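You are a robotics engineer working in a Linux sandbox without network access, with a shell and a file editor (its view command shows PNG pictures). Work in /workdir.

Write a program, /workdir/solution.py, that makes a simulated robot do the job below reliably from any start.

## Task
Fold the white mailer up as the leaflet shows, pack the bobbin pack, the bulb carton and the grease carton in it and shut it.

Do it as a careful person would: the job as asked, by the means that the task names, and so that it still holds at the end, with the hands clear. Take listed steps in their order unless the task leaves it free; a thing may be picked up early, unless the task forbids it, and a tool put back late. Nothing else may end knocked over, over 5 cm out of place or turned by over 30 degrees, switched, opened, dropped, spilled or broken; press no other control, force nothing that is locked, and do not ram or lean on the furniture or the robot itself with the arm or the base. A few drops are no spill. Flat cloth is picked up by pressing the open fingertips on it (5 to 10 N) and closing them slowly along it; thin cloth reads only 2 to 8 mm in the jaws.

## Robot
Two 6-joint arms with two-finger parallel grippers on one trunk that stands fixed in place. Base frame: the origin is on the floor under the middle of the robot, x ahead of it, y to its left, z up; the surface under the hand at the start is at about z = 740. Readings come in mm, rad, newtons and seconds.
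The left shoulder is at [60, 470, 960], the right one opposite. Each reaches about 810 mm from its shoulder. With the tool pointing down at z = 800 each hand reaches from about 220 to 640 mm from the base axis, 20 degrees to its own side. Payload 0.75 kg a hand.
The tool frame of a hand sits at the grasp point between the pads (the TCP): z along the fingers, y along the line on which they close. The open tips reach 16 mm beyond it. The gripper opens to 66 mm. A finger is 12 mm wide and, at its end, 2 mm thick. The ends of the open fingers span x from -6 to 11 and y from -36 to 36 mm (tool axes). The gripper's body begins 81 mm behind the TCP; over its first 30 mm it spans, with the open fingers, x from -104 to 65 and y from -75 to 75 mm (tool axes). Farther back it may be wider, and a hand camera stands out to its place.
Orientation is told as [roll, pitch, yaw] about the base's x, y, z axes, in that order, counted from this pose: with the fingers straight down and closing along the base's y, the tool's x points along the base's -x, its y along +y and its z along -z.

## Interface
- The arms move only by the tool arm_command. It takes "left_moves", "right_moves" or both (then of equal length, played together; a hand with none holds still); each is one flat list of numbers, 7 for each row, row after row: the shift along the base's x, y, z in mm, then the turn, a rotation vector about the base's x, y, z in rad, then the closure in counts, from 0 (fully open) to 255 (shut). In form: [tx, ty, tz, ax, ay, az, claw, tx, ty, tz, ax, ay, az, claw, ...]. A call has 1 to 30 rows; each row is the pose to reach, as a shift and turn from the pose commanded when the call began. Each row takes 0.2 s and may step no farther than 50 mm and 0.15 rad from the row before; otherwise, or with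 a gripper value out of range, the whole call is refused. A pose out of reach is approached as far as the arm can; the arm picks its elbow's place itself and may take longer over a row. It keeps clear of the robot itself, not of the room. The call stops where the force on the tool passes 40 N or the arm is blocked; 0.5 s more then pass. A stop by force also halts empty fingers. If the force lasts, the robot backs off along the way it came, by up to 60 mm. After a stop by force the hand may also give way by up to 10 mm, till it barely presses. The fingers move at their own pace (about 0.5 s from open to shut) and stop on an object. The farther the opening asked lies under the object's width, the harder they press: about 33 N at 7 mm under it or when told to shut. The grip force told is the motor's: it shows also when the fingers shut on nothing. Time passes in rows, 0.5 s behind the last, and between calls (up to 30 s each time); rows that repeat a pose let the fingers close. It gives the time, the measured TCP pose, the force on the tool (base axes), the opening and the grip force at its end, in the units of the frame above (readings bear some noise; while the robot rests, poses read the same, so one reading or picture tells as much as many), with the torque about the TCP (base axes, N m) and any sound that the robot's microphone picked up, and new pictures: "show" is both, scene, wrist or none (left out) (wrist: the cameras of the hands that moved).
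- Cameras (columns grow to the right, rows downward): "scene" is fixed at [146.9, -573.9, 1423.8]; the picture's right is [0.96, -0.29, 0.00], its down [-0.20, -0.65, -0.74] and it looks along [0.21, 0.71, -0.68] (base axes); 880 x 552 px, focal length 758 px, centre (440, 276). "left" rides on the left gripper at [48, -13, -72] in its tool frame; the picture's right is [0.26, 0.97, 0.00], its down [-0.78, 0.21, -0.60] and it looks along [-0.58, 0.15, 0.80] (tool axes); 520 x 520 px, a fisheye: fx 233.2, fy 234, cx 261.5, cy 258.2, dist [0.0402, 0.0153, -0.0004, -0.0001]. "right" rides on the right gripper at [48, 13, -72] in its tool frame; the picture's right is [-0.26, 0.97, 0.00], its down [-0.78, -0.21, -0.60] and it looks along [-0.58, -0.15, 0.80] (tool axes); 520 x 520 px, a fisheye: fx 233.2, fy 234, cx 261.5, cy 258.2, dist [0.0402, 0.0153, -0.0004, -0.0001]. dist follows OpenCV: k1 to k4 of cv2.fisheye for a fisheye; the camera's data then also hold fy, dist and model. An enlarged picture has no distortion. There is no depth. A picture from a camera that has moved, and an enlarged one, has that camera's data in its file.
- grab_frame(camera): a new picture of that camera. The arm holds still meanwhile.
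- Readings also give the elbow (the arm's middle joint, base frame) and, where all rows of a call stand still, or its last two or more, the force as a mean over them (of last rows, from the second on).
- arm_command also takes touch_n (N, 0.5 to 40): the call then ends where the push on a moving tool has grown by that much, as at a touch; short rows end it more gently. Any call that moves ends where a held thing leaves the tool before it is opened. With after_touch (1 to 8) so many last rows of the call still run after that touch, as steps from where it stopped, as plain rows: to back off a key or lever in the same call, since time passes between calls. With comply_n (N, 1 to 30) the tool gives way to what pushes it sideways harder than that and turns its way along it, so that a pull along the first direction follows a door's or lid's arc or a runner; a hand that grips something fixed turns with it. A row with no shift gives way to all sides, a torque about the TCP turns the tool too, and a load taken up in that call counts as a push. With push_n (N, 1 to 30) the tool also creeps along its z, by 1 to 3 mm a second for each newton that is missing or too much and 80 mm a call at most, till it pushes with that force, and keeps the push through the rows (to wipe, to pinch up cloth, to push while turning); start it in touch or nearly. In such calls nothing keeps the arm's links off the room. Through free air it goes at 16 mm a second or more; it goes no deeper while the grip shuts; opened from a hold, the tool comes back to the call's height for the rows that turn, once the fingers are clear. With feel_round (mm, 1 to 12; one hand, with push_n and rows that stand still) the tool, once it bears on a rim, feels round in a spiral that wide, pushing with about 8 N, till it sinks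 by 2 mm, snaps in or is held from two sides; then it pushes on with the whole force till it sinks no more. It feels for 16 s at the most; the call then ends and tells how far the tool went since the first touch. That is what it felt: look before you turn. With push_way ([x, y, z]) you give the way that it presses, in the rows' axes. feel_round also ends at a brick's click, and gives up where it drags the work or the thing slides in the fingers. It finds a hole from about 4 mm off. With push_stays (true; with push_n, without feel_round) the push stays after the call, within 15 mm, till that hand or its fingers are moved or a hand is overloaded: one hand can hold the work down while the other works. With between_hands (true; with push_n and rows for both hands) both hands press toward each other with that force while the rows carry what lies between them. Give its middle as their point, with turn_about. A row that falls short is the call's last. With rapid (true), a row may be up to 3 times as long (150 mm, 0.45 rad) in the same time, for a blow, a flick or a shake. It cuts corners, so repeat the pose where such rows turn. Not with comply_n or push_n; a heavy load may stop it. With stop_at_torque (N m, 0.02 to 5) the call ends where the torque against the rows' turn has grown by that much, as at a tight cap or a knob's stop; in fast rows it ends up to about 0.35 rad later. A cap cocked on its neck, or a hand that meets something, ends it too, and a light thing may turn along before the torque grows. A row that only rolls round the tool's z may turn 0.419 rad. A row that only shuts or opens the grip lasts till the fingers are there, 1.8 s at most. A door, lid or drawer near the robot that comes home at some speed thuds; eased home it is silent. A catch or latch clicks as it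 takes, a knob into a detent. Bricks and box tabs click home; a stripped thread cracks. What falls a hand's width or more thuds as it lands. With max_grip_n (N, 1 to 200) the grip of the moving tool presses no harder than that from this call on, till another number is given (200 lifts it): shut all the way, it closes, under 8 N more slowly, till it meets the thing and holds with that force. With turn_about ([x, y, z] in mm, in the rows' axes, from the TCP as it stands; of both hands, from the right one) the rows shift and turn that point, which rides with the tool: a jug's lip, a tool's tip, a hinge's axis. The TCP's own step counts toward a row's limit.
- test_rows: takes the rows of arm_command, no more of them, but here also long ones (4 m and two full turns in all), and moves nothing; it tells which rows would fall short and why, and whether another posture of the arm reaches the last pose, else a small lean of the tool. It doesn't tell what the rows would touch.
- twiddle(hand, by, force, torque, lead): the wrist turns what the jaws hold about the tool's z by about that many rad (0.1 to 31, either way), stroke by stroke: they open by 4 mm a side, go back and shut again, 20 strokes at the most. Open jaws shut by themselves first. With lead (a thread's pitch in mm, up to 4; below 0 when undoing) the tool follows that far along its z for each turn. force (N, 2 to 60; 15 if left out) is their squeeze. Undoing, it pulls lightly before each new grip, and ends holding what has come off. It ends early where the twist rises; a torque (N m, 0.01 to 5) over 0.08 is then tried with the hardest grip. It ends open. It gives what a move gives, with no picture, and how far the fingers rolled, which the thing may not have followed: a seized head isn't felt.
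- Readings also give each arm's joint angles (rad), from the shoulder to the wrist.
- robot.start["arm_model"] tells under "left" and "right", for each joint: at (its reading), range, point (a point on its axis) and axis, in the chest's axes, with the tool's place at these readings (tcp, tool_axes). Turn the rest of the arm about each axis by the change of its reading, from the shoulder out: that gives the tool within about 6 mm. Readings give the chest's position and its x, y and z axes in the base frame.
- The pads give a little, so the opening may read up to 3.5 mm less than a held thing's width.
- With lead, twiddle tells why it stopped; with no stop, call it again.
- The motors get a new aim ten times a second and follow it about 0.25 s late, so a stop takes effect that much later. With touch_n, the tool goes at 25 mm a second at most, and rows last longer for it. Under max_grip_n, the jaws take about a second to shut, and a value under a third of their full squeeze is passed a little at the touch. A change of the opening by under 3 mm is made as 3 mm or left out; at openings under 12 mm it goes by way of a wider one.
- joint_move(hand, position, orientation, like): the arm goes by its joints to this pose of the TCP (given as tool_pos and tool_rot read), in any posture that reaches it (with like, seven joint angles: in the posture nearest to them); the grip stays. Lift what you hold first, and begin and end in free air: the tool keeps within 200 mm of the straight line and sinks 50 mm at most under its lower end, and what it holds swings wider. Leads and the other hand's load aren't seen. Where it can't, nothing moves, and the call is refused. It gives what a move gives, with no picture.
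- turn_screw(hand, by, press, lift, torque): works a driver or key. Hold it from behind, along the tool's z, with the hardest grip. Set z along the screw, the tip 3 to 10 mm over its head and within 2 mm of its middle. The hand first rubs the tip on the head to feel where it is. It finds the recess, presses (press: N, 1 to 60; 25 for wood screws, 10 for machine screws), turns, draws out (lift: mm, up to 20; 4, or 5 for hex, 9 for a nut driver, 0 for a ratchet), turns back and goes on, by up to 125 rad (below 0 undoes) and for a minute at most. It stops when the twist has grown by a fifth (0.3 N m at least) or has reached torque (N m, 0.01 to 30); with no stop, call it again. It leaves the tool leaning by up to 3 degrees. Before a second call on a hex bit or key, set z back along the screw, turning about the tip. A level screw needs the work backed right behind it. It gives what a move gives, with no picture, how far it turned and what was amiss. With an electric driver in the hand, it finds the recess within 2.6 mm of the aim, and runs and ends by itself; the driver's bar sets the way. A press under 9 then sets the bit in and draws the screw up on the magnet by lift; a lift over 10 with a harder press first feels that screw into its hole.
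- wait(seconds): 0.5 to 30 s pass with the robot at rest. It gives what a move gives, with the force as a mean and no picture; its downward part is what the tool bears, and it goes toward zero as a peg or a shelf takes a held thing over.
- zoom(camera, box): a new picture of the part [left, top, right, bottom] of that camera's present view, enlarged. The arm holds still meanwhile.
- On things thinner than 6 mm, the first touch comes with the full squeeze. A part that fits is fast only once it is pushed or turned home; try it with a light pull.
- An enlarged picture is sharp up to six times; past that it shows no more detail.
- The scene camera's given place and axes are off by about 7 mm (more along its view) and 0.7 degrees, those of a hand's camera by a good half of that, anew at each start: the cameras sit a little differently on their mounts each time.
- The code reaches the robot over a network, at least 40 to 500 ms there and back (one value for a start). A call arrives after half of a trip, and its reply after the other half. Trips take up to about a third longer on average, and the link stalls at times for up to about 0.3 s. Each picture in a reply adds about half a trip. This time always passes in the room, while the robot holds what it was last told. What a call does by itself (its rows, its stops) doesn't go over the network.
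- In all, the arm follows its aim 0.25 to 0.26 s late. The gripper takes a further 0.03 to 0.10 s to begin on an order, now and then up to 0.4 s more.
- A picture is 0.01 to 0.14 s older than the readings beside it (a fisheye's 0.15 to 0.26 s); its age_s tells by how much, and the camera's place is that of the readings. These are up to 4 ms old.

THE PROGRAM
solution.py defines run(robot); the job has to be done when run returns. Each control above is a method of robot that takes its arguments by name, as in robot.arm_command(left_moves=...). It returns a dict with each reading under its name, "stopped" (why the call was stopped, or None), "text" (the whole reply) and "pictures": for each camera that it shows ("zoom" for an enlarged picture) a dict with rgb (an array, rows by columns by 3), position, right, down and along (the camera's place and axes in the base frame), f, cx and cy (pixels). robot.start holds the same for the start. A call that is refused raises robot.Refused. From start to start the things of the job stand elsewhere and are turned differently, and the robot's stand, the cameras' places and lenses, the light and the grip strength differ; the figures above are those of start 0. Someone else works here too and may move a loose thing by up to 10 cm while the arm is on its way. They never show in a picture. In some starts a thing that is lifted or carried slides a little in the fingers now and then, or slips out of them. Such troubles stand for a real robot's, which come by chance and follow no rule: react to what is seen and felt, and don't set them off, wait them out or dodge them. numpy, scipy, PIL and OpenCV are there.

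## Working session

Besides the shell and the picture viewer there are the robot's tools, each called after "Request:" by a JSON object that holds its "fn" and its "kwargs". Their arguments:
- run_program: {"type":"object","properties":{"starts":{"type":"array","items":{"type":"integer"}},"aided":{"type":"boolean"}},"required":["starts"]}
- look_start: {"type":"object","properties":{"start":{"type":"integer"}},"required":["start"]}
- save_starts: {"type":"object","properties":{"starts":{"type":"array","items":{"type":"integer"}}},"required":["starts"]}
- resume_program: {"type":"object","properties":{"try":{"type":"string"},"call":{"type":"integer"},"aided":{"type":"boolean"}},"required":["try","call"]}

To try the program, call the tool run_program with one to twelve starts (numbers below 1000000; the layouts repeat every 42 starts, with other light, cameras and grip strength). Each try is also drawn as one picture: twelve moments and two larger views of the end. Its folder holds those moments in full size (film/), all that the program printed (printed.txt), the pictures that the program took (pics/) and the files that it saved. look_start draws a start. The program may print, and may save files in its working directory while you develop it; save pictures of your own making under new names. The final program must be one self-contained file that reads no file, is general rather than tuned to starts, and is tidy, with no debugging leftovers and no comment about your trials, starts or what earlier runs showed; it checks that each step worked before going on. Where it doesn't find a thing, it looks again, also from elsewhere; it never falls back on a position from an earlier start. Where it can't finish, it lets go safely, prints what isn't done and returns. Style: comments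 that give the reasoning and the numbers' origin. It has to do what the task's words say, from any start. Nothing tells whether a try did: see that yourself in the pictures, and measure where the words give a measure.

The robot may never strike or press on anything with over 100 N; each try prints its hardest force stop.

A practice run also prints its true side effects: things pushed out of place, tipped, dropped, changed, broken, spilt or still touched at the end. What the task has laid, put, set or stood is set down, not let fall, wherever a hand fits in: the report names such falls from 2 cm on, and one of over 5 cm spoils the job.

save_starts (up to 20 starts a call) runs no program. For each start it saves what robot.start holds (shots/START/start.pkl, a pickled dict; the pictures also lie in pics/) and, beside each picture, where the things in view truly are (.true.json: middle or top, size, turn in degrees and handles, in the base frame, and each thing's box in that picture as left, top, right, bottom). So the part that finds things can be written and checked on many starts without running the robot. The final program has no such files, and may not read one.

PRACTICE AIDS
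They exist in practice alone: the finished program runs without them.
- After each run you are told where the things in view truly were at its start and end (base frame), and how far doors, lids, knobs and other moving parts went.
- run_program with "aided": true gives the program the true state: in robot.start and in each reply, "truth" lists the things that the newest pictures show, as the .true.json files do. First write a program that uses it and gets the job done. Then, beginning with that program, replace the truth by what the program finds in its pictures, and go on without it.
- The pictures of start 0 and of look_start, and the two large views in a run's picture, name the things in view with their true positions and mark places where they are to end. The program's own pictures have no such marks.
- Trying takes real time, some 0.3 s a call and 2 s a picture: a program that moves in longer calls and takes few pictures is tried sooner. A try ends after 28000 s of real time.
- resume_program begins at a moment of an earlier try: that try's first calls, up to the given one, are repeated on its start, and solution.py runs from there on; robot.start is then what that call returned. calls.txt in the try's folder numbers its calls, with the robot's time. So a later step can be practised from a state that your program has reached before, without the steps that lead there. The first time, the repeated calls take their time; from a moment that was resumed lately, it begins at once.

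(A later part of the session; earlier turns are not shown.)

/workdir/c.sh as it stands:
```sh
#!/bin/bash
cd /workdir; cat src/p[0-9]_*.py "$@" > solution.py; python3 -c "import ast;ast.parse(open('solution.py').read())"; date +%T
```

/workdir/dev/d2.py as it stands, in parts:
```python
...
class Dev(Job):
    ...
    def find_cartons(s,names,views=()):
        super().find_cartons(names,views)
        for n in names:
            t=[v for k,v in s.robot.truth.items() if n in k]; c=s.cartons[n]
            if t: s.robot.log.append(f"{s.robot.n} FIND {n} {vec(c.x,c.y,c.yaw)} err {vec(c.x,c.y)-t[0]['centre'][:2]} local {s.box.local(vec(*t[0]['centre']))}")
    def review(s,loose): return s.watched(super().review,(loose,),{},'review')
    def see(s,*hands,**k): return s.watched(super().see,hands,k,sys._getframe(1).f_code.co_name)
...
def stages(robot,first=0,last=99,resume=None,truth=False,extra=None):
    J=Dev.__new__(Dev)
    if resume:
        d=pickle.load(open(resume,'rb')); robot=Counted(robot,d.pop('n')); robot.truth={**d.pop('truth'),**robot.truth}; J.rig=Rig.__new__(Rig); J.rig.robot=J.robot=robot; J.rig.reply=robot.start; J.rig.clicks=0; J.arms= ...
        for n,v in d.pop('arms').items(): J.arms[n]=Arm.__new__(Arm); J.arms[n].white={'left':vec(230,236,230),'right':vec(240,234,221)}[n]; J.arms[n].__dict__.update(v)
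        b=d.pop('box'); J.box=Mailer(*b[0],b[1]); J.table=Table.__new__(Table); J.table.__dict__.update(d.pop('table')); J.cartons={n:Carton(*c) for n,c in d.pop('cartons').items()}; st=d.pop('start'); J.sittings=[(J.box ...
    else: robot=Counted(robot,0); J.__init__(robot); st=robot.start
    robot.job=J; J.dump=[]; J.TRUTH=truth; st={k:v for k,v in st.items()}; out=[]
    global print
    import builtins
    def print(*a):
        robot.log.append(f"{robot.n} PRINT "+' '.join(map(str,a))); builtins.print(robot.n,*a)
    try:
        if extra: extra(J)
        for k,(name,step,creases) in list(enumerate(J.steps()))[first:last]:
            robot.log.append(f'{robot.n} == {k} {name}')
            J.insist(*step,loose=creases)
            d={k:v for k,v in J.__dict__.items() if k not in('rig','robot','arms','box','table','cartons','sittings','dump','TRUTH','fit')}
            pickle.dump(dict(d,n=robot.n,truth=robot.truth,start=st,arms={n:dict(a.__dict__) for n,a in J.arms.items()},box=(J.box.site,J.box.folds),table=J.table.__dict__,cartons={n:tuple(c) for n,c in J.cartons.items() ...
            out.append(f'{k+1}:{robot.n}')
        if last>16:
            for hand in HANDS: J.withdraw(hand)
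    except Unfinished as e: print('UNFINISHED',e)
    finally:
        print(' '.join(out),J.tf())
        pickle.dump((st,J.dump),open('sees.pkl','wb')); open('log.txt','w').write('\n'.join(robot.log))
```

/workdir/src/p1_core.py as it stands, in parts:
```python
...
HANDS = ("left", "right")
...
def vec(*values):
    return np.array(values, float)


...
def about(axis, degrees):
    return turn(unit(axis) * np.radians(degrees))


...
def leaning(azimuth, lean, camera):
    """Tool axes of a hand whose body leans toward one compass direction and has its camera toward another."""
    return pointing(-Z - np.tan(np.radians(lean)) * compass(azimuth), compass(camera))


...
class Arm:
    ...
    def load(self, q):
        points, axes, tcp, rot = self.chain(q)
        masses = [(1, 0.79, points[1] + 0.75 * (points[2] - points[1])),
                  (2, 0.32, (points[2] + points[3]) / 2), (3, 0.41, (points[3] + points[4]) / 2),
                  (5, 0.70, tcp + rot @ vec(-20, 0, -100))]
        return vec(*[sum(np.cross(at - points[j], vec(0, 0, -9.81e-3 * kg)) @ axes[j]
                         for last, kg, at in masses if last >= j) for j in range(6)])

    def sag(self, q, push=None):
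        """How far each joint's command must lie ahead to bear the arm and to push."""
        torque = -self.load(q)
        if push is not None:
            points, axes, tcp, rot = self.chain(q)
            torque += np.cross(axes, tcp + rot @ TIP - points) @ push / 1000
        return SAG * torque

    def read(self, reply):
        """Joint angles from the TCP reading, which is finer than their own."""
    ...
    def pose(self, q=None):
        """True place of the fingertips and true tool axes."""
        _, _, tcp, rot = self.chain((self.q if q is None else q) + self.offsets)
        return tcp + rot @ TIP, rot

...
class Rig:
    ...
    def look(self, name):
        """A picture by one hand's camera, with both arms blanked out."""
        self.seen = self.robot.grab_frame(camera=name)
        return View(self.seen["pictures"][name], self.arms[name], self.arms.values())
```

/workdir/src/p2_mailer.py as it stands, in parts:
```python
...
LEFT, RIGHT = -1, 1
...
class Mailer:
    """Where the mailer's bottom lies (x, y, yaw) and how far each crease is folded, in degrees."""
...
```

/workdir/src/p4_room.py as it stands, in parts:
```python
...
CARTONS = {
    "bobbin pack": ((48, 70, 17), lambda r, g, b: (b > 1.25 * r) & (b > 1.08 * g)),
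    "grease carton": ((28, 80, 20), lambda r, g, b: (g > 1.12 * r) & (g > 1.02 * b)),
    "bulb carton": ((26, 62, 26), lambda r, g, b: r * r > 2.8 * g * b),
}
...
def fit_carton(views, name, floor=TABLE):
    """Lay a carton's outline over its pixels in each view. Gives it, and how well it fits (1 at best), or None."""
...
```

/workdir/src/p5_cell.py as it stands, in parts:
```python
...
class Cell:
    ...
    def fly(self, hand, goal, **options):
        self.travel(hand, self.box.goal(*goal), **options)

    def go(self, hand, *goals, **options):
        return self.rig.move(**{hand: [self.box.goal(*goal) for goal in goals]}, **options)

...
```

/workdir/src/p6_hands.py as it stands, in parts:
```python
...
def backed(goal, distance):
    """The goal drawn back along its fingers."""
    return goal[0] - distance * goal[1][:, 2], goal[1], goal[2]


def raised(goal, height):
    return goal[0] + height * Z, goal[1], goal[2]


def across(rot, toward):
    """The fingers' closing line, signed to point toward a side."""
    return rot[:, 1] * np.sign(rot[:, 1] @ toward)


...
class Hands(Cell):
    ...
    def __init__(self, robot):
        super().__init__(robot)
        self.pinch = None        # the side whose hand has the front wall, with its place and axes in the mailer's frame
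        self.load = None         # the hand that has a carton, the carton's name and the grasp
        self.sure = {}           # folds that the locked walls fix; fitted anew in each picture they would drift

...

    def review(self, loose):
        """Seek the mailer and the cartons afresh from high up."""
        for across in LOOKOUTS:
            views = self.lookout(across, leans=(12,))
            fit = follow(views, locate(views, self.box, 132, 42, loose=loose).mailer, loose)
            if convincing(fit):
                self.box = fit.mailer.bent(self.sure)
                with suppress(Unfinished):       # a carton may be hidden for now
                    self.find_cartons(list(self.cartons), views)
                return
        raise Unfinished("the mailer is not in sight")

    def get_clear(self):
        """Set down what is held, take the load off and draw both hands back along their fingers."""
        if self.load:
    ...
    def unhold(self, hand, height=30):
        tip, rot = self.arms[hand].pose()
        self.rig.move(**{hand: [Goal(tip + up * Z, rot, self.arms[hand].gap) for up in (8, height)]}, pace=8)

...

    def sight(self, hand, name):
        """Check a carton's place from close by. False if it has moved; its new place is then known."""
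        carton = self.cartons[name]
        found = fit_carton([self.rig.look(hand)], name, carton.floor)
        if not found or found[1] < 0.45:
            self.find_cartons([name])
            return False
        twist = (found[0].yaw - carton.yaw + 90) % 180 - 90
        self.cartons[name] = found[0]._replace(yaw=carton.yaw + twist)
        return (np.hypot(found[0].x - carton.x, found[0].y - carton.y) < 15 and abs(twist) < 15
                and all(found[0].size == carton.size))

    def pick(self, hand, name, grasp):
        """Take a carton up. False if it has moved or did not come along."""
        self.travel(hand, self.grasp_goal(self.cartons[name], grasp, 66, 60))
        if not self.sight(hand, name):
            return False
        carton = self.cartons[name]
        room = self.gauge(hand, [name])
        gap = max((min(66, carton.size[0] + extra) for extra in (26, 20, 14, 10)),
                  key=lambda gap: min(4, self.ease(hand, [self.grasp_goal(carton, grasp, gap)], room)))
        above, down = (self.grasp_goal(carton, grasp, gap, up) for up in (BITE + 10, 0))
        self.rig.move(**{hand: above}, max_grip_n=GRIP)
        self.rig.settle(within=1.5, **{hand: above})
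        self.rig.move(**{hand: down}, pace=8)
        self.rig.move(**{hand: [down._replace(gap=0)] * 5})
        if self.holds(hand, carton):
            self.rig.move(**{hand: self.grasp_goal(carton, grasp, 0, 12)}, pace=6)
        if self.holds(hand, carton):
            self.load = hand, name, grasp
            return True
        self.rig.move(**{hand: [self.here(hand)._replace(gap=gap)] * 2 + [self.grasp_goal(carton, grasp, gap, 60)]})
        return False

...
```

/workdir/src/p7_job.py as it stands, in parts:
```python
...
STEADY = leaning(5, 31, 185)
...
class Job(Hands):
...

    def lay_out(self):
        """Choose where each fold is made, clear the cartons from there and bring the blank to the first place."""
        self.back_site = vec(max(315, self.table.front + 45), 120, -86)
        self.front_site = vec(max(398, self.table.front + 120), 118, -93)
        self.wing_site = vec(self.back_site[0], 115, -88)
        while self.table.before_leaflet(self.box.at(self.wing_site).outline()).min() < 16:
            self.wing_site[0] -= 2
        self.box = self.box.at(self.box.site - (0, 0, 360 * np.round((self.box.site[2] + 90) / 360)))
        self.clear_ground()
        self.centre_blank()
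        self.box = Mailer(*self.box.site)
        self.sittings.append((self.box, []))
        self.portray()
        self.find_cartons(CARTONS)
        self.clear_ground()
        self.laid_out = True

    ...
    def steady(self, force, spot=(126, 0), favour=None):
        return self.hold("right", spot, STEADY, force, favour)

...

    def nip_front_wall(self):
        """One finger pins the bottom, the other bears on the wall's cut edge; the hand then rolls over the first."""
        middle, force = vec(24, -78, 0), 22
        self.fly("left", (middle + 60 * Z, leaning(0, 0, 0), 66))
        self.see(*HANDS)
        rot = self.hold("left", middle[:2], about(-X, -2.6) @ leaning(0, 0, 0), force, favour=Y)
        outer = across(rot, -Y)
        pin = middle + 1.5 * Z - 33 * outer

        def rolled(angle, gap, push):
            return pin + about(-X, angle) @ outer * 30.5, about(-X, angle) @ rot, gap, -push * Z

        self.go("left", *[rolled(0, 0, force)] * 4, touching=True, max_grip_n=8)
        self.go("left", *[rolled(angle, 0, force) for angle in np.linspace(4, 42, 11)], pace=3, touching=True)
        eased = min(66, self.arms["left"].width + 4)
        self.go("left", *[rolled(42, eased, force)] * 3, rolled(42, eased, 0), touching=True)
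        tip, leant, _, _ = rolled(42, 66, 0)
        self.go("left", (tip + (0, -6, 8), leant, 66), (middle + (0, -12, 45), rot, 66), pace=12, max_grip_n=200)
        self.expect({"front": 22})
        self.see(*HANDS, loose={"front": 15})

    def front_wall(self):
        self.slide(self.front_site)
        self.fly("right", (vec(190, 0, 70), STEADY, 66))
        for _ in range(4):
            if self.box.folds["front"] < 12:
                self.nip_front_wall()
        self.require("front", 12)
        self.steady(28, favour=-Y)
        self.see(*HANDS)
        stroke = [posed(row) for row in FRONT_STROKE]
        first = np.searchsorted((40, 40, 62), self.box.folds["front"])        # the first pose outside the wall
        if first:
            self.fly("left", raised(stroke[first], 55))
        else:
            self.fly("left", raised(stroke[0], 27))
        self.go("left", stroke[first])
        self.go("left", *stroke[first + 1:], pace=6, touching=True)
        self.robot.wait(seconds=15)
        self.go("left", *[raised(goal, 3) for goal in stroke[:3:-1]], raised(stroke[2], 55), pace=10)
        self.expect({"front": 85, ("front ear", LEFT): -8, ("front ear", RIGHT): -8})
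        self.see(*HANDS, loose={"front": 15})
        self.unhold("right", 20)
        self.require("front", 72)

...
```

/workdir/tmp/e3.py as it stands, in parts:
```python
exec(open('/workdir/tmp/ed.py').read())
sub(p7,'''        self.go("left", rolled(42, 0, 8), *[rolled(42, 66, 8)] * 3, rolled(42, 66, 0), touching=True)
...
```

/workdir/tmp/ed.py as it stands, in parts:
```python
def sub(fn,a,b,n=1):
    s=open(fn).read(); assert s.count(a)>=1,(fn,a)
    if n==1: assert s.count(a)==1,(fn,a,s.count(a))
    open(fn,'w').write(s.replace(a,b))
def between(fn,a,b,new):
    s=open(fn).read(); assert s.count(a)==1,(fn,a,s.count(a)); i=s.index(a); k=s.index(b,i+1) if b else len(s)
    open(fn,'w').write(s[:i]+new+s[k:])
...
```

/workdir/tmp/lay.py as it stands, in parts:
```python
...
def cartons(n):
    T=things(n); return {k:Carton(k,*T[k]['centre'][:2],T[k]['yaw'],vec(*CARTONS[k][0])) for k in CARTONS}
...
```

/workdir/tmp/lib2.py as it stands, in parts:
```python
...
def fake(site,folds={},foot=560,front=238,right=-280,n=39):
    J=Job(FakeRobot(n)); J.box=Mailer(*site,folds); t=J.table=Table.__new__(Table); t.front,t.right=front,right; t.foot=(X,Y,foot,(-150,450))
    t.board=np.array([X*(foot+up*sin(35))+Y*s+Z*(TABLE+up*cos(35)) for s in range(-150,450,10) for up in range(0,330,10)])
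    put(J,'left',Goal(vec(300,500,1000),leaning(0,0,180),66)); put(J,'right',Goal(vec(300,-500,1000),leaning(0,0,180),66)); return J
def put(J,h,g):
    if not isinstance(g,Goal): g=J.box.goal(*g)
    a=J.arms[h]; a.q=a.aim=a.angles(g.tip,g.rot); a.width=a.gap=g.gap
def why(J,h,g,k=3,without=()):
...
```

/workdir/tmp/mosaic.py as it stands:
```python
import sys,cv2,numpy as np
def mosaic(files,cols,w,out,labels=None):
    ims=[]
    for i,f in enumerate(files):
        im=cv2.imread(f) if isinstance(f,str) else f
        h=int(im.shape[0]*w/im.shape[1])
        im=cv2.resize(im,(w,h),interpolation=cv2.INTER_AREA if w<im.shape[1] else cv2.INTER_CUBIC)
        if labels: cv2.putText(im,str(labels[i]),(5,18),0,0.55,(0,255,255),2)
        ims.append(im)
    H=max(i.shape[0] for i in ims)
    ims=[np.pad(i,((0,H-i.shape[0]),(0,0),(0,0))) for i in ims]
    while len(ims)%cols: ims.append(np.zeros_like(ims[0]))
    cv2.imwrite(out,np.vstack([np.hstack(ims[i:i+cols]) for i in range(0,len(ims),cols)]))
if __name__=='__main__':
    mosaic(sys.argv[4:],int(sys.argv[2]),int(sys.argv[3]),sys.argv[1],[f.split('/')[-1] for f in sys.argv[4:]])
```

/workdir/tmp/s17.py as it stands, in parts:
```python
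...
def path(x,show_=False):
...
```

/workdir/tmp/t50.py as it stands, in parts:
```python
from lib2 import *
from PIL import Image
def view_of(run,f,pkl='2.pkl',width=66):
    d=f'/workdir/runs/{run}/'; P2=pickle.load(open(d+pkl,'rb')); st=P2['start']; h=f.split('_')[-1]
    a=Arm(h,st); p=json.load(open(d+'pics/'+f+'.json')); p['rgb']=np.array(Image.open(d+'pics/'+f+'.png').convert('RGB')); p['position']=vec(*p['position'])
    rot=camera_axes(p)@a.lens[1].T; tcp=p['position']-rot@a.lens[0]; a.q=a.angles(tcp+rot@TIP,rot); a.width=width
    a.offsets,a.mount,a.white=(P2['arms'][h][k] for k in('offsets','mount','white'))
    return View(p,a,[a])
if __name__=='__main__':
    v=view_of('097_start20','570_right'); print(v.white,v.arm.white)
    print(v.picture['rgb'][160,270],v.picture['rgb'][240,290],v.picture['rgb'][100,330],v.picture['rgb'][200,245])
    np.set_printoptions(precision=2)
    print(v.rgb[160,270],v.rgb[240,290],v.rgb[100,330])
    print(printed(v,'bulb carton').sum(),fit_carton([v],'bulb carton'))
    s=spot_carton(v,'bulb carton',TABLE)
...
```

View /workdir/tmp/m.png

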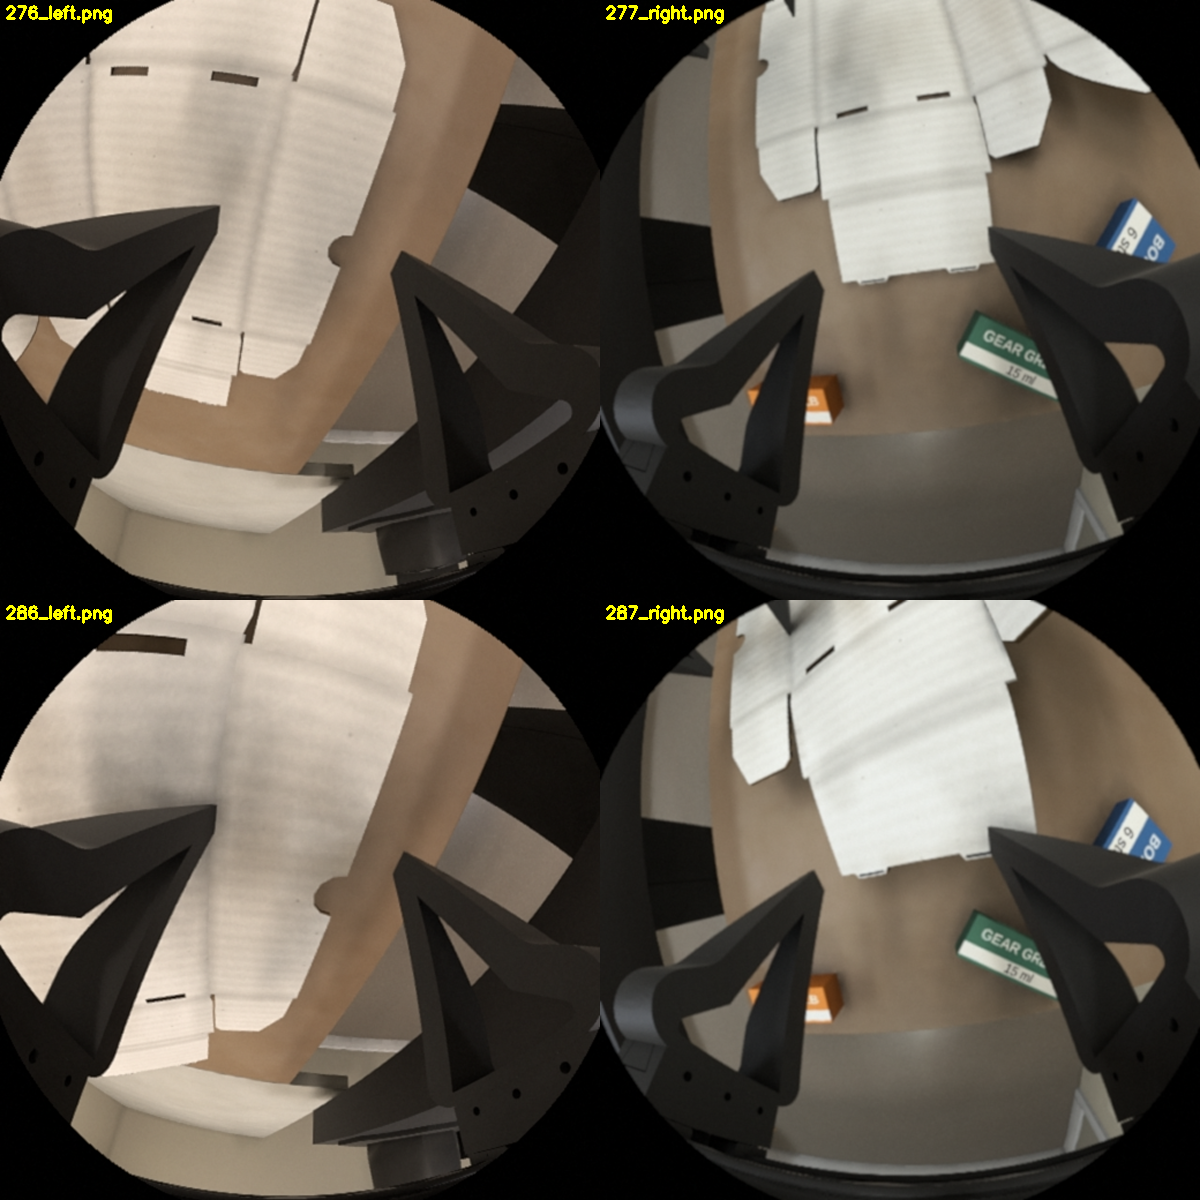

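View /workdir/runs/097_start30/film/11_875s.png

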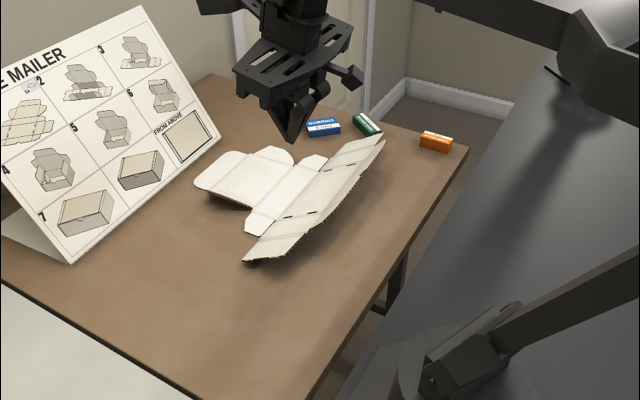

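```bash
cd /workdir && for d in runs/09[4-7]_start*; do [ -f $d/log.txt ] && { echo $d; grep -E "nip_front_wall l|JUMP white|! " $d/log.txt | awk '$1<290 && $1>150' | grep -v "l\[.* [5-9][0-9]\.[0-9]*\]" | sed -e 's/\. / /g; s/\.\]/]/g; s/\[ */[/g; s/  */ /g; s/nip_front_wall//; s/back[0-9]*//; s/wL[0-9]*//; s/lid[-0-9]*//' | tail -5 | cut -c1-90; }; done 2>&1 | head -120
```

```text
runs/094_start10
228  l[22.2 -77 1.1] g60 F[-2 -4 18] [0 0 -1] t0  
229  l[22.7 -71 19.3] g55 F[-8 -9 20] [0 -1 -1] t0 front41  
230  l[21 -65.2 13.3] g30 F[-6 -6 9] [-4 1 -1] t0 front17  
231  l[24.2 -69.2 24.6] g65 F[0 -2 6] [5 -3 -2] t0 front17  
232  l[24.2 -89.2 44.5] g66 F[7 7 -4] [4 -3 -2] t0 front17  
runs/094_start19
runs/094_start3
231  l[21.7 -76.1 1.9] g58 F[-1 -2 17] [-0 1 0] t0 front12  
232  l[21.9 -71.7 18.7] g51 F[-8 -10 18] [-0 1 0] t0 front53  
233  l[21.9 -72.7 19.7] g48 F[-9 -11 18] [-0 1 0] t0 front55  
234 ! stopped in row 1 (left hand): the force on the tool passed its limit at 40 N (the re
234  l[23.9 -74.4 24.2] g57 F[-3 -3 0] [2 0 0] t1 front26  
runs/094_start31
266  l[24.3 -76.8 1.7] g60 F[-1 -1 16] [-1 1 -0] t0 front8  
267  l[24.5 -74.9 18.8] g49 F[-8 -12 19] [0 1 -0] t0 front46  
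268  l[24.4 -73.7 20 ] g49 F[-9 -13 20] [0 1 -0] t0 front50  
269  l[25.9 -74.2 24.7] g65 F[-8 -12 6] [5 -0 -0] t0 front21  
270  l[24 -89.5 45 ] g66 F[7 8 -3] [6 7 3] t0 front21  
runs/094_start36
210  l[23.9 -78.1 0.8] g58 F[2 -2 18] [-1 -1 -0] t0  
211  l[24.2 -72.6 19 ] g54 F[-7 -8 18] [-1 -1 -0] t0 front42  
212  l[24.1 -72.2 20 ] g53 F[-6 -7 18] [-1 -1 -0] t0 front44  
213  l[25.1 -73.8 24.3] g64 F[2 2 6] [2 -2 -0] t0 front19  
214  l[24.2 -90.9 44.2] g66 F[7 7 -4] [2 -2 -0] t0 front19  
runs/094_start38
253  l[24.2 -77.7 2.6] g58 F[-1 -3 18] [1 1 0] t0  
254  l[23.9 -71.5 20.5] g54 F[-4 -5 20] [1 1 0] t0 front42  
255  l[23.9 -71.8 21.5] g52 F[-9 -11 20] [1 1 0] t0 front44  
256  l[25.3 -73 25.7] g64 F[-1 -2 8] [4 -0 0] t0 front19  
257  l[24 -89.1 44.4] g66 F[7 8 -4] [4 -0 0] t0 front19  
runs/095_start12
209  l[23.7 -76.4 0.8] g61 F[-1 -2 16] [-1 1 -0] t0 front10  
210  l[23.4 -72.6 18.1] g50 F[-7 -10 18] [2 1 -0] t0 front48  
211  l[23.4 -72.2 19.3] g49 F[-9 -11 16] [2 1 -0] t0 front51  
212  l[23.5 -70.9 24.4] g65 F[-4 -7 6] [9 0 1] t0 front22  
213  l[24.4 -90 42.9] g66 F[7 6 -4] [9 0 1] t0 front22  
runs/095_start19
224  l[23.8 -71.1 20.5] g53 F[-4 -4 19] [1 0 1] t0 front44  
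225 ! stopped in row 3 (left hand): the held thing left the tool; the commanded pose is no
225  l[20.5 -68.6 12.5] g0 F[-6 -7 2] [6 -1 1] t0 front19  
226  l[25.1 -92.3 42.4] g66 F[9 7 -5] [18 -7 -0] t0 front15  
227  l[23.6 -90 44.3] g66 F[9 7 -5] [18 -7 -0] t0 front15  
runs/095_start29
241  l[22.9 -76.2 1.6] g61 F[-2 -3 19] [-0 -1 -0] t0 front5  
242  l[23.1 -70.9 19.7] g54 F[-6 -11 20] [-0 -1 -0] t0 front47  
243  l[23.2 -71.8 20.3] g52 F[-9 -11 21] [-0 -1 -0] t0 front50  
244  l[23.6 -69.9 24.2] g65 F[-5 -8 7] [10 -3 -0] t0 front18  
245  l[23 -89 43.2] g66 F[7 6 -4] [7 0 -0] t14 front20  
runs/095_start40
223  l[23.3 -70.6 20.6] g55 F[-5 -5 21] [0 -0 -0] t0 front42  
224  l[23.4 -69.1 22 ] g55 F[-8 -8 22] [0 -0 -0] t0 front46  
225 ! stopped in row 2 (left hand): the held thing left the tool; the commanded pose is no
225  l[21.1 -68.7 10.8] g0 F[-7 -7 1] [2 -0 -1] t0 front15  
226  l[23 -93.6 41.8] g66 F[8 6 -3] [15 -4 -2] t0 front15  
runs/095_start41
203  l[23.1 -77 1.4] g59 F[-3 -4 18] [0 -0 -0] t0 front5  
204  l[23.3 -70.9 19 ] g54 F[-9 -10 21] [0 -0 -0] t0 front46  
205  l[23.2 -71 20.3] g53 F[-8 -10 20] [0 -0 -0] t0 front49  
206  l[24.4 -72.6 24.9] g64 F[-7 -9 11] [12 -4 -0] t13 front14  oL2  oR2
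207  l[25 -90.9 43 ] g66 F[8 7 -5] [14 -4 -0] t0 front18  
runs/095_start8
230  l[24.3 -70.8 20.6] g54 F[-7 -10 20] [1 -1 -1] t0 front45  
231  l[24.4 -70.4 21.6] g52 F[-9 -12 21] [1 -1 -1] t0 front48  
232  l[26.4 -74.4 25.8] g64 F[-0 -2 11] [26 -10 -2] t13 front13  oL2  oR2
233  l[25.2 -88.4 43.9] g66 F[7 7 -4] [28 -10 -2] t0 front17  
234  l[24.2 -89.9 44.8] g66 F[8 7 -4] [28 -10 -2] t0 front17  
runs/096_start37
249  l[21.9 -76.3 1.4] g61 F[-4 -3 18] [-0 1 -0] t0 front7  
250  l[22.5 -70.5 19.3] g55 F[-7 -9 19] [-0 1 -0] t0 front50  
251  l[22.3 -71.4 19.9] g50 F[-9 -12 18] [3 1 -0] t0 front48  
252  l[24.3 -71.3 25 ] g65 F[-1 -3 7] [7 -1 -0] t0 front22  
253  l[22.9 -88.7 44.8] g66 F[8 6 -5] [7 -1 -0] t0 front22  
runs/097_start13
282 JUMP white mailer [-14 6 0] to [381.0, 130.0, 741.0]
282  l[19.4 -68.6 6.2] g3 F[2 1 3] [-14 6 -2] t0 front6  
283  l[19.1 -70.3 4.8] g0 F[-8 -10 4] [-15 5 -2] t0 front6  
284  l[19.6 -73.2 10.2] g4 F[-0 -0 -3] [-13 5 -2] t0 front6  
285  l[25.3 -91.8 44.1] g66 F[7 5 -5] [-5 2 -2] t0 front6  
runs/097_start14
261  l[23.4 -72.8 19.2] g50 F[-8 -11 18] [3 1 -0] t0 front46  
262  l[22.4 -69.2 20.6] g53 F[1 1 1] [7 3 1] t0 front19  
263  l[23.4 -89.3 44.8] g66 F[7 6 -4] [2 4 2] t2 front20  
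264 JUMP white mailer [5 0 14] to [394.0, 122.0, 759.0]
266 JUMP white mailer [-2 0 -14] to [391.0, 122.0, 741.0]
runs/097_start20
256  l[23.6 -76.9 3.4] g59 F[0 -1 18] [0 2 -0] t0  
257  l[23.7 -70.2 21.8] g56 F[-9 -9 21] [0 1 -0] t0 front42  
258  l[23.9 -68.8 23.2] g55 F[-8 -8 21] [0 1 -0] t0 front46  
259  l[23.9 -69.8 25.1] g59 F[-5 -7 7] [0 1 -0] t0 front19  
260  l[25.5 -90.1 44.5] g66 F[8 7 -4] [1 1 -0] t0 front19  
runs/097_start30
241  l[23.6 -74.4 20 ] g50 F[-8 -13 18] [-0 1 -0] t0 front42  
242  l[23.1 -73 20.5] g53 F[3 2 2] [2 2 1] t0 front17  
243 JUMP white mailer [-7 3 69] to [396.0, 127.0, 810.0]
243  l[22.3 -87.2 45.3] g66 F[7 7 -4] [-5 5 2] t27 front17   oR-6 tR-3 iR-3
247 JUMP white mailer [17 7 -39] to [413.0, 133.0, 770.0]
runs/097_start37
255  l[23.5 -77.6 1.4] g60 F[2 2 15] [-1 1 -0] t0 front3  
256  l[23.6 -73 18.7] g54 F[-7 -10 18] [-1 1 -0] t0 front44  
257  l[23.8 -73 19.4] g50 F[-7 -10 17] [1 1 -0] t0 front43  
258  l[23.9 -71.6 21.2] g54 F[-6 -9 4] [3 -0 -0] t0 front19  
259  l[24.1 -90 46.3] g66 F[7 6 -5] [5 -1 1] t0 front19  
runs/097_start6
261  l[24.7 -76.2 1.3] g62 F[1 -1 16] [-0 1 0] t0 front4  
262  l[24.8 -71.5 20 ] g54 F[-7 -8 19] [-0 1 0] t0 front47  
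263  l[25.1 -73 20.6] g51 F[-10 -12 20] [-0 1 0] t0 front49  
264  l[24.5 -73.3 22.4] g55 F[-4 -7 5] [1 1 0] t0 front21  
265  l[25.3 -89.6 45.4] g66 F[9 7 -4] [6 1 0] t0 front21  
```

```bash
cd /workdir && for d in runs/09[0-7]_start* runs/09[0-3]; do [ -f $d/log.txt ] && { echo -n "$(basename $d) "; grep -A1 -E "== (3|4|5) " $d/log.txt | grep -oE " t[0-9]+ (front[0-9]+ )?back[0-9]+( lid[-0-9]+)?" | tr '\n' '|'; echo -n " tips: "; awk '$1<330' $d/log.txt | grep -E "\] t[1-9][0-9]* " | sed -E 's/^([0-9]+ [a-z_]+).* (t[0-9]+) .*/\1 \2/' | tr '\n' ',' | cut -c1-150; echo; }; done 2>&1 | grep -v '^$'; cat src/p2_mailer.py | sed -n 60,123p
```

```text
090_start39  tips: 
091_start39  tips: 
092_start0  tips: 
092_start2  tips: 
092_start4  t0 back41| t0 front87 back40| t0 front87 back60| tips: 
093_start0  t0 back41| t0 front87 back38| t0 front86 back61| tips: 
093_start1  t0 back39| t0 front87 back37| t0 front87 back62| tips: 187 start_back_wall t1,268 lift_back_wall t3,
093_start2  t0 back41| t0 front84 back38| t0 front84 back62| tips: 
093_start38  t0 back40| tips: 
093_start4  t0 back42| t0 front87 back39| t0 front87 back61| tips: 286 lift_back_wall t2,
093_start7  t0 back39| t0 front88 back37| t0 front87 back61| tips: 
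094_start10  t0 back41| t0 front86 back39| t0 front86 back61| tips: 268 lift_back_wall t1,
094_start19  tips: 
094_start3  t0 back39| t0 front88 back36| t0 front87 back62| tips: 234 nip_front_wall t1,235 get_clear t15,290 lift_back_wall t3,
094_start31  t0 back37| t0 front86 back34| t0 front86 back61| tips: 224 start_back_wall t1,
094_start36  t0 back40| t0 front88 back38| t0 front87 back62| tips: 250 lift_back_wall t2,
094_start38  t0 back38| t0 front87 back37| t0 front87 back60| tips: 295 lift_back_wall t2,
095_start12  t0 back41| t0 front87 back38| t0 front86 back62| tips: 251 lift_back_wall t2,
095_start19  t0 back42| t0 front86 back39| t0 front85 back61| tips: 
095_start29  t0 back41| t0 front87 back35| t0 front86 back62| tips: 245 nip_front_wall t14,278 lift_back_wall t3,
095_start40  t0 back38| t0 front86 back35| t0 front86 back62| tips: 192 start_back_wall t1,276 lift_back_wall t2,
095_start41  t0 back43| t0 front86 back37| t0 front86 back61| tips: 206 nip_front_wall t13,255 lift_back_wall t2,
095_start8  t0 back42| t0 front87 back39| t0 front87 back62| tips: 232 nip_front_wall t13,289 lift_back_wall t2,
096_start37  t0 back41| t0 front86 back39| t0 front85 back62| tips: 
097_start13  t0 back41| t0 front87 back38| t0 front87 back61| tips: 
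097_start14  t0 back38| t0 front86 back36| t0 front86 back60| tips: 216 start_back_wall t1,263 nip_front_wall t2,301 lift_back_wall t3,
097_start20  t0 back41| t0 front88 back39| t0 front87 back62| tips: 309 lift_back_wall t2,
097_start30  t0 back38| tips: 211 start_back_wall t1,243 nip_front_wall t27,246 get_clear t26,247 get_clear t31,248 get_clear t31,249 get_clear t31,250 lookout t31,251 lookout t31,
097_start37  t0 back45| t0 front87 back41| t0 front86 back64| tips: 294 lift_back_wall t2,
097_start6  t0 back40| t0 front87 back38| t0 front87 back61| tips: 303 lift_back_wall t3,


def trace_edges():
    """Points 4 mm apart on all outlines: place, outward normal, panel, and whether the card is cut there."""
    found = []
    for k, panel in enumerate(PANELS.values()):
        corners = np.array(panel[3], float)
        for a, b in zip(corners, np.roll(corners, -1, axis=0)):
            count = int(np.linalg.norm(b - a) / 4)
            for t in (np.arange(count) + 0.5) / count:
                point, out = a + t * (b - a), unit(b - a)[::-1] * (1, -1)
                found.append(((*point, CARD / 2), (*out, 0), k, panel_at(point + 0.9 * out) < 0))
    return map(np.array, zip(*found))


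EDGE_POINT, EDGE_OUT, EDGE_PANEL, EDGE_CUT = trace_edges()
FACE_POINT = np.array([(x, y, CARD / 2) for x in range(-196, 197, 7) for y in range(-105, 258, 7)])
FACE_POINT = FACE_POINT[panel_at(FACE_POINT[:, :2]) >= 0]


class Mailer:
    """Where the mailer's bottom lies (x, y, yaw) and how far each crease is folded, in degrees."""

    def __init__(self, x, y, yaw, folds=()):
        self.site, self.origin, self.rot = vec(x, y, yaw), vec(x, y, TABLE), about(Z, yaw)
        self.folds = {**dict.fromkeys(HINGES, 0.0), **dict(folds)}

    def at(self, site):
        return Mailer(*site, self.folds)

    def bent(self, folds):
        return Mailer(*self.site, {**self.folds, **folds})

    def nudged(self, change):
        return Mailer(*self.site + change[:3], {n: self.folds[n] + c for n, c in zip(HINGES, change[3:])})

    def world(self, points):
        return np.asarray(points, float) @ self.rot.T + self.origin

    def local(self, points):
        return (points - self.origin) @ self.rot

    def goal(self, tip, rot, gap, push=(0, 0, 0)):
        return Goal(self.world(tip), self.rot @ rot, gap, self.rot @ push)

    def frames(self):
        """Rotations and shifts that take the panels from the flat blank to their places in the room."""
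        frames = {"base": (self.rot, self.origin)}
        for name in HINGES:
            parent, crease, way, _ = PANELS[name]
            rot, shift = frames[parent]
            own, crease = turn(vec(way[1], -way[0], 0) * np.radians(self.folds[name])), vec(*crease, CARD / 2)
            frames[name] = rot @ own, shift + rot @ (crease - own @ crease)
        return map(np.array, zip(*frames.values()))

    def placed(self, points, panels):
        rots, shifts = self.frames()
        return np.einsum("nij,nj->ni", rots[panels], points) + shifts[panels]

    def outline(self):
        return self.placed(EDGE_POINT[EDGE_CUT], EDGE_PANEL[EDGE_CUT])

    def cloud(self):
        return np.vstack([self.outline(), self.placed(FACE_POINT, panel_at(FACE_POINT[:, :2]))])
```

```bash
cd /workdir && cat > tmp/t52.py <<'E'
from t50 import *
import re
old=CARTONS['bulb carton']; new=(old[0],lambda r,g,b:(r*r>2.8*g*b)|((r>0.95)&(b<0.72*g)))
for d in sorted(glob.glob('/workdir/runs/09[3-7]_start*')):
    if not os.path.exists(d+'/2.pkl') or not os.path.exists(d+'/log.txt'): continue
    run=d.split('/')[-1]; L={int(l.split()[0]):l.split()[1] for l in open(d+'/log.txt') if l.split()[1] in('pick','haul')}
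    G=[int(l.split()[0]) for l in open(d+'/calls.txt') if 'grab_frame' in l]; F=sorted((f.split('/')[-1][:-4] for f in glob.glob(d+'/pics/*.png')),key=lambda s:int(s.split('_')[0]))[3:]
    out=[]
    for n,f in list(zip(G,F)):
        if n-1 in L and len(out)<7:
            v=view_of(run,f); res=[]
            for name in CARTONS:
                CARTONS['bulb carton']=old; a=fit_carton([v],name)
                if a and np.linalg.norm(vec(a[0].x,a[0].y)-v.arm.pose()[0][:2])<45:
                    s=f'{name[:2]}{a[1]:.2f}'
                    if name[1]=='u':
                        CARTONS['bulb carton']=new; b=fit_carton([v],name); s+=f'>{b[1]:.2f}({np.hypot(a[0].x-b[0].x,a[0].y-b[0].y):.1f})'
                    res.append(s)
            out.append('+'.join(res) or '-')
    print(run,' '.join(out),flush=True)
E
timeout 500 python3 tmp/t52.py
```

```text
093_start0 bo0.85 bu0.76>0.78(0.2) gr0.80
093_start1 bo0.86 gr0.86 bo0.87 bu0.81>0.85(0.1) - bu0.99>0.99(0.0) bu0.74>0.98(0.4)
093_start2 bo0.84 bo0.83 bu0.50>0.77(0.0) bu0.76>0.79(0.1) gr0.82
093_start38 bo0.84 gr0.89 bu0.88>0.89(0.2) bu0.89>0.90(0.1) bu0.86>0.88(0.0)
093_start4 gr0.85 bu0.81>0.82(0.3) bo0.87 bo0.87 bu0.81>0.84(0.1) gr0.85
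093_start7 bo0.84 bo0.85 bu0.59>0.78(0.3) gr0.83
094_start10 bu0.77>0.77(0.1) gr0.79 bo0.80 - bu0.72>0.74(0.1) gr0.78
094_start3 bo0.85 gr0.83 bo0.85 bu0.78>0.78(0.0) bu0.78>0.81(0.1) bu0.77>0.80(0.0) -
094_start31 bu0.77>0.78(0.0) bo0.87 bo0.86 bu0.59>0.77(0.3) gr0.81
094_start36 bo0.86 bo0.87 bu0.71>0.78(0.2) gr0.82 gr0.84 gr0.85
094_start38 bo0.87 - gr0.88 bu0.85>0.86(0.0) bu0.87>0.89(0.1) bu0.82>0.85(0.1) bo0.87
095_start12 bo0.85 bo0.83 - bo0.85 bu0.78>0.80(0.0) gr0.83
095_start19 gr0.86 bu0.81>0.81(0.1) bo0.86 bu0.79>0.81(0.1) gr0.85
095_start29 bo0.87 bo0.87 bu0.51>0.77(0.3) gr0.85
095_start40 gr0.84 bo0.87 bu0.77>0.78(0.2) gr0.85
095_start41 bo0.86 - bo0.86 bu0.69>0.76(0.3) gr0.83 gr0.83 gr0.85
095_start8 bo0.85 gr0.84 bo0.86 bu0.78>0.80(0.0) gr0.84
096_start37 bu0.70>0.74(0.1) bo0.83 bu0.65>0.73(0.4) gr0.76
097_start13 bo0.84 bu0.73>0.79(0.0) bo0.85 bu0.72>0.74(0.2) gr0.79
097_start14 gr0.82 bu0.71>0.76(0.1) bo0.85 bo0.82 bu0.74>0.77(0.1) gr0.83
097_start20 bu0.81>0.82(0.2) bo0.85 gr0.86 bo0.88 bu0.37>0.75(0.1) bu0.32>0.74(0.3) bu0.37>0.75(0.2)
097_start30 bu0.64>0.70(0.1) bo0.83
097_start37 bu0.69>0.74(0.2) bo0.83 bu0.62>0.72(0.1) gr0.75
097_start6 gr0.85 bu0.80>0.80(0.1) bo0.85 bo0.85 bu0.76>0.80(0.0) gr0.85
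```

```bash
cd /workdir && cat > tmp/t53.py <<'E'
from t50 import *
for d in sorted(glob.glob('/workdir/runs/09[3-7]_start*')):
    if not os.path.exists(d+'/2.pkl'): continue
    P=pickle.load(open(d+'/2.pkl','rb')); worst=(0,''); q=[]
    for f in sorted(glob.glob(d+'/pics/*t.png'))[::3]:
        h=f.split('_')[-1][:-4]; W=P['arms'][h]['white']; rgb=cv2.GaussianBlur(np.array(Image.open(f).convert('RGB')).astype('f4'),(0,0),.7)
        u=rgb[rgb.max(2)<250]; w=np.percentile(u[:,2],98.5); r,g,b=np.moveaxis(rgb/(W*max(w/W[2],.88)),2,0)
        o=(r*r>2.8*g*b)&(r>.12); n=(r>.95)&(b<.72*g)&~(cv2.dilate(o.astype('u1'),np.ones((61,61)))>0)
        worst=max(worst,(int(n.sum()),f.split('/')[-1])); t=(r>.6)&((r-b)/(r+b)>.1)&~o
        if t.sum()>20000: q.append((np.percentile((b/g)[t],5),np.percentile(r[t],95)))
    print(d.split('/')[-1],worst,'%.2f %.2f'%(np.min(q,0)[0],np.max(q,0)[1]) if q else '',flush=True)
E
timeout 550 python3 tmp/t53.py
```

```text
093_start0 (0, '669_right.png') 0.79 0.96
093_start1 (0, '761_left.png') 0.79 0.97
093_start2 (0, '809_right.png') 0.77 1.07
093_start38 (0, '328_left.png') 0.78 1.04
093_start4 (0, '743_right.png') 0.79 1.00
093_start7 (0, '638_right.png') 0.80 1.00
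094_start10 (281, '528_right.png') 0.80 0.96
094_start3 (241, '646_right.png') 0.79 1.01
094_start31 (1, '689_left.png') 0.81 1.08
094_start36 (0, '647_left.png') 0.81 0.89
094_start38 (0, '732_right.png') 0.80 1.01
095_start12 (0, '658_right.png') 0.81 0.95
095_start19 (0, '687_left.png') 0.78 0.90
095_start29 (0, '684_right.png') 0.81 0.98
095_start40 (0, '686_right.png') 0.81 1.01
095_start41 (0, '672_right.png') 0.81 0.93
095_start8 (0, '695_left.png') 0.80 0.97
096_start13 (0, '') 
096_start14 (0, '') 
096_start20 (0, '') 
096_start22 (0, '') 
096_start26 (0, '') 
096_start30 (0, '') 
096_start37 (0, '761_right.png') 0.80 1.12
096_start6 (0, '') 
097_start13 (0, '750_left.png') 0.80 1.01
097_start14 (0, '680_right.png') 0.81 0.99
097_start20 (623, '845_right.png') 0.80 1.05
097_start30 (0, '332_right.png') 0.80 0.94
097_start37 (0, '726_left.png') 0.80 1.12
097_start6 (0, '701_left.png') 0.80 1.04/workdir/tmp/t53.py:9: RuntimeWarning: invalid value encountered in divide
  worst=max(worst,(int(n.sum()),f.split('/')[-1])); t=(r>.6)&((r-b)/(r+b)>.1)&~o
/workdir/tmp/t53.py:10: RuntimeWarning: divide by zero encountered in divide
  if t.sum()>20000: q.append((np.percentile((b/g)[t],5),np.percentile(r[t],95)))
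/workdir/tmp/t53.py:10: RuntimeWarning: invalid value encountered in divide
  if t.sum()>20000: q.append((np.percentile((b/g)[t],5),np.percentile(r[t],95)))
```

```bash
cd /workdir && cat tmp/ed.py; cat src/p8_run.py; cat > tmp/t54.py <<'E'
from lib2 import *
for site in [(398,118,-93),(420,118,-93),(392,125,-89),(405,110,-97)]:
    J=fake(site,{'back':39,('wing',LEFT):52},foot=640)
    put(J,'right',(vec(126,0,2),STEADY,66))
    middle=vec(24,-78,0); rot=about(-X,-2.6)@leaning(0,0,0); outer=across(rot,-Y); pin=middle+1.5*Z-33*outer
    print(site)
    print('  up',why(J,'left',(middle+60*Z,leaning(0,0,0),66)))
    for a in (0,20,42):
        g=(pin+about(-X,a)@outer*30.5,about(-X,a)@rot,60); print('  ',a,why(J,'left',g))
    print('  back',why(J,'left',backed(g,12)))
E
python3 tmp/t54.py
```

```text
def sub(fn,a,b,n=1):
    s=open(fn).read(); assert s.count(a)>=1,(fn,a)
    if n==1: assert s.count(a)==1,(fn,a,s.count(a))
    open(fn,'w').write(s.replace(a,b))
def between(fn,a,b,new):
    s=open(fn).read(); assert s.count(a)==1,(fn,a,s.count(a)); i=s.index(a); k=s.index(b,i+1) if b else len(s)
    open(fn,'w').write(s[:i]+new+s[k:])
p1,p2,p3,p4,p5,p6,p7=['/workdir/src/'+n for n in('p1_core.py','p2_mailer.py','p3_vision.py','p4_room.py','p5_cell.py','p6_hands.py','p7_job.py')]


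def run(robot):
    job = Job(robot)
    steps = list(job.steps())
    try:
        while steps:
            _, step, creases = steps[0]
            job.insist(*step, loose=creases)
            steps.pop(0)
        print("The mailer is folded, packed and shut.")
    except Unfinished as trouble:
        print(f"Stopped: {trouble}. Not done: {', '.join(name for name, *_ in steps)}.")
        job.get_clear()
    for hand in HANDS:
        with suppress(Unfinished):
            job.withdraw(hand)
(398, 118, -93)
  up eye@88-other:29 | limit:35 | q5:43
   0 eye@112-other:16 | f+@22-front:19 | f-@22-base:21
   20 eye@112-other:3 | f-@22-base:17 | f-@22-table:23
   42 eye@112-other:1 | f-@22-base:10 | limit:12
  back eye@112-other:-0 | limit:12 | span:17
(420, 118, -93)
  up eye@88-other:29 | limit:37 | q5:45
   0 eye@112-other:16 | f+@22-front:19 | f-@22-base:21
   20 eye@112-other:3 | f-@22-base:17 | f-@22-table:23
   42 eye@112-other:1 | limit:8 | f-@22-base:10
  back eye@112-other:-0 | limit:7 | span:9
(392, 125, -89)
  up eye@88-other:29 | limit:30 | q5:42
   0 eye@112-other:16 | f+@22-front:19 | f-@22-base:21
   20 eye@112-other:3 | f-@22-base:17 | f-@22-table:23
   42 eye@112-other:1 | f-@22-base:10 | limit:15
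  back eye@112-other:-0 | limit:14 | f-@22-base:19
(405, 110, -97)
  up eye@88-other:29 | limit:39 | q5:44
   0 eye@112-other:16 | f+@22-front:19 | f-@22-base:21
   20 eye@112-other:3 | f-@22-base:17 | f-@22-table:23
   42 eye@112-other:1 | limit:9 | f-@22-base:10
  back eye@112-other:-0 | limit:8 | span:11
```

```bash
cd /workdir && cat > tmp/e1.py <<'E'
exec(open('/workdir/tmp/ed.py').read())
sub(p4,'''    "bulb carton": ((26, 62, 26), lambda r, g, b: r * r > 2.8 * g * b),''','''    "bulb carton": ((26, 62, 26), lambda r, g, b: (r * r > 2.8 * g * b) | (r > 0.95) & (b < 0.7 * g)),''')
between(p6,'    def sight(self','    def pick(self','''    def sight(self, hand, name):
        """Check a carton's place from close by. False if it has moved; its new place is then known."""
        carton, vouched, self.vouched = self.cartons[name], self.vouched == name, None
        found = fit_carton([self.rig.look(hand)], name, carton.floor)
        if found and found[1] > 0.45:
            self.cartons[name] = found[0]._replace(yaw=carton.yaw + carton.twist(found[0]))
            return carton.matches(found[0])
        if not vouched:          # glare or shade may spoil the near view; views from above that agree will do
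            self.find_cartons([name])
            self.vouched = name if carton.matches(self.cartons[name]) else None
        return vouched

''')
sub(p6,'''        self.sure = {} ''','''        self.vouched = None      # a carton whose place the views from above have just confirmed
        self.sure = {} ''')
sub(p4,'''    def cloud(self):
        steps''','''    def twist(self, other):
        return (other.yaw - self.yaw + 90) % 180 - 90

    def matches(self, other):
        """Whether a grasp that was chosen for this place still suits the other."""
        return np.hypot(other.x - self.x, other.y - self.y) < 15 and abs(self.twist(other)) < 15 and all(other.size == self.size)

    def cloud(self):
        steps''')
sub(p7,'''        tip, leant, _, _ = rolled(42, 66, 0)
        self.go("left", (tip + (0, -6, 8), leant, 66), (middle + (0, -12, 45), rot, 66), pace=12, max_grip_n=200)
''','''        self.go("left", backed(rolled(42, eased, 0), 20), pace=6, touching=True)
        self.go("left", (middle + (0, -12, 45), rot, 66), pace=12, max_grip_n=200)
''')
sub(p7,'''        self.fly("right", (vec(190, 0, 70), STEADY, 66))
        for _ in range(4):''','''        self.steady(28, favour=-Y)
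        for _ in range(4):''')
sub(p7,'''        self.steady(28, favour=-Y)
        self.see(*HANDS)
        stroke''','''        stroke''')
sub(p7,'''    def lay_out(self):''','''    def review(self, loose):
        """While its lid hangs out behind, the blank can tip over onto it; if it is not found lying, press it back."""
        try:
            super().review(loose)
        except Unfinished:
            if not 15 < self.box.folds["back"] < 55:
                raise
            above = (vec(126, 0, 90), STEADY, 66)
            self.fly("right", above)
            self.go("right", raised(above, -84), pace=5, touching=True)
            self.unhold("right", 60)
            super().review(loose)

    def lay_out(self):''')
E
python3 tmp/e1.py; sed -i 's/J.sure={}; /J.sure={}; J.vouched=None; /' dev/d2.py; grep -n "def review" dev/d2.py; tail -1 runs/097_start30/printed.txt | cut -c1-200; for r in 097_start13 097_start14 095_start8 095_start19 095_start40; do tail -1 runs/$r/printed.txt | cut -c1-60; done
cat > dev/r.py <<'E'
def sync(J):
    for a in J.arms.values():
        a.read(J.robot.start); a.lag=np.zeros(6); a.order=a.q+a.sag(a.q); a.aim=a.q.copy(); a.push=np.zeros(3); a.gap=66
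    J.robot.n=249; J.box=Mailer(400,123,-92,{'back':37,'front':22,('wing',LEFT):52})
    J.review({'front':15})
def run(robot): stages(robot,3,5,'/workdir/runs/097_start30/3.pkl',extra=sync)
E
./c.sh dev/d2.py dev/r.py; sed -n 225,232p runs/097_start30/log.txt | head -0; grep -n "SEE nip" runs/097_start30/log.txt
```

```text
56:    def review(s,loose): return s.watched(super().review,(loose,),{},'review')
287 1:60 2:173 3:219 front17 back32 wL51
696 1:62 2:191 3:261 4:312 5:343 6:362 7:400 8:425 9:472 10:
650 1:60 2:177 3:224 4:277 5:309 6:327 7:365 8:390 9:433 10:
641 1:50 2:132 3:180 4:268 5:297 6:314 7:353 8:379 9:424 10:
634 1:54 2:157 3:202 4:241 5:270 6:288 7:325 8:351 9:392 10:
631 1:51 2:140 3:200 4:240 5:284 6:303 7:340 8:365 9:409 10:
13:21:35
171:202 SEE nip_wing err [ 2.2 -0.8  0. ] 
201:234 SEE nip_front_wall err [-0.7 -1.3  0.3] 
210:243 SEE nip_front_wall err [ 5.3 -4.3 -1.7] front22/17 oR-1/-6 tR1/-3
```

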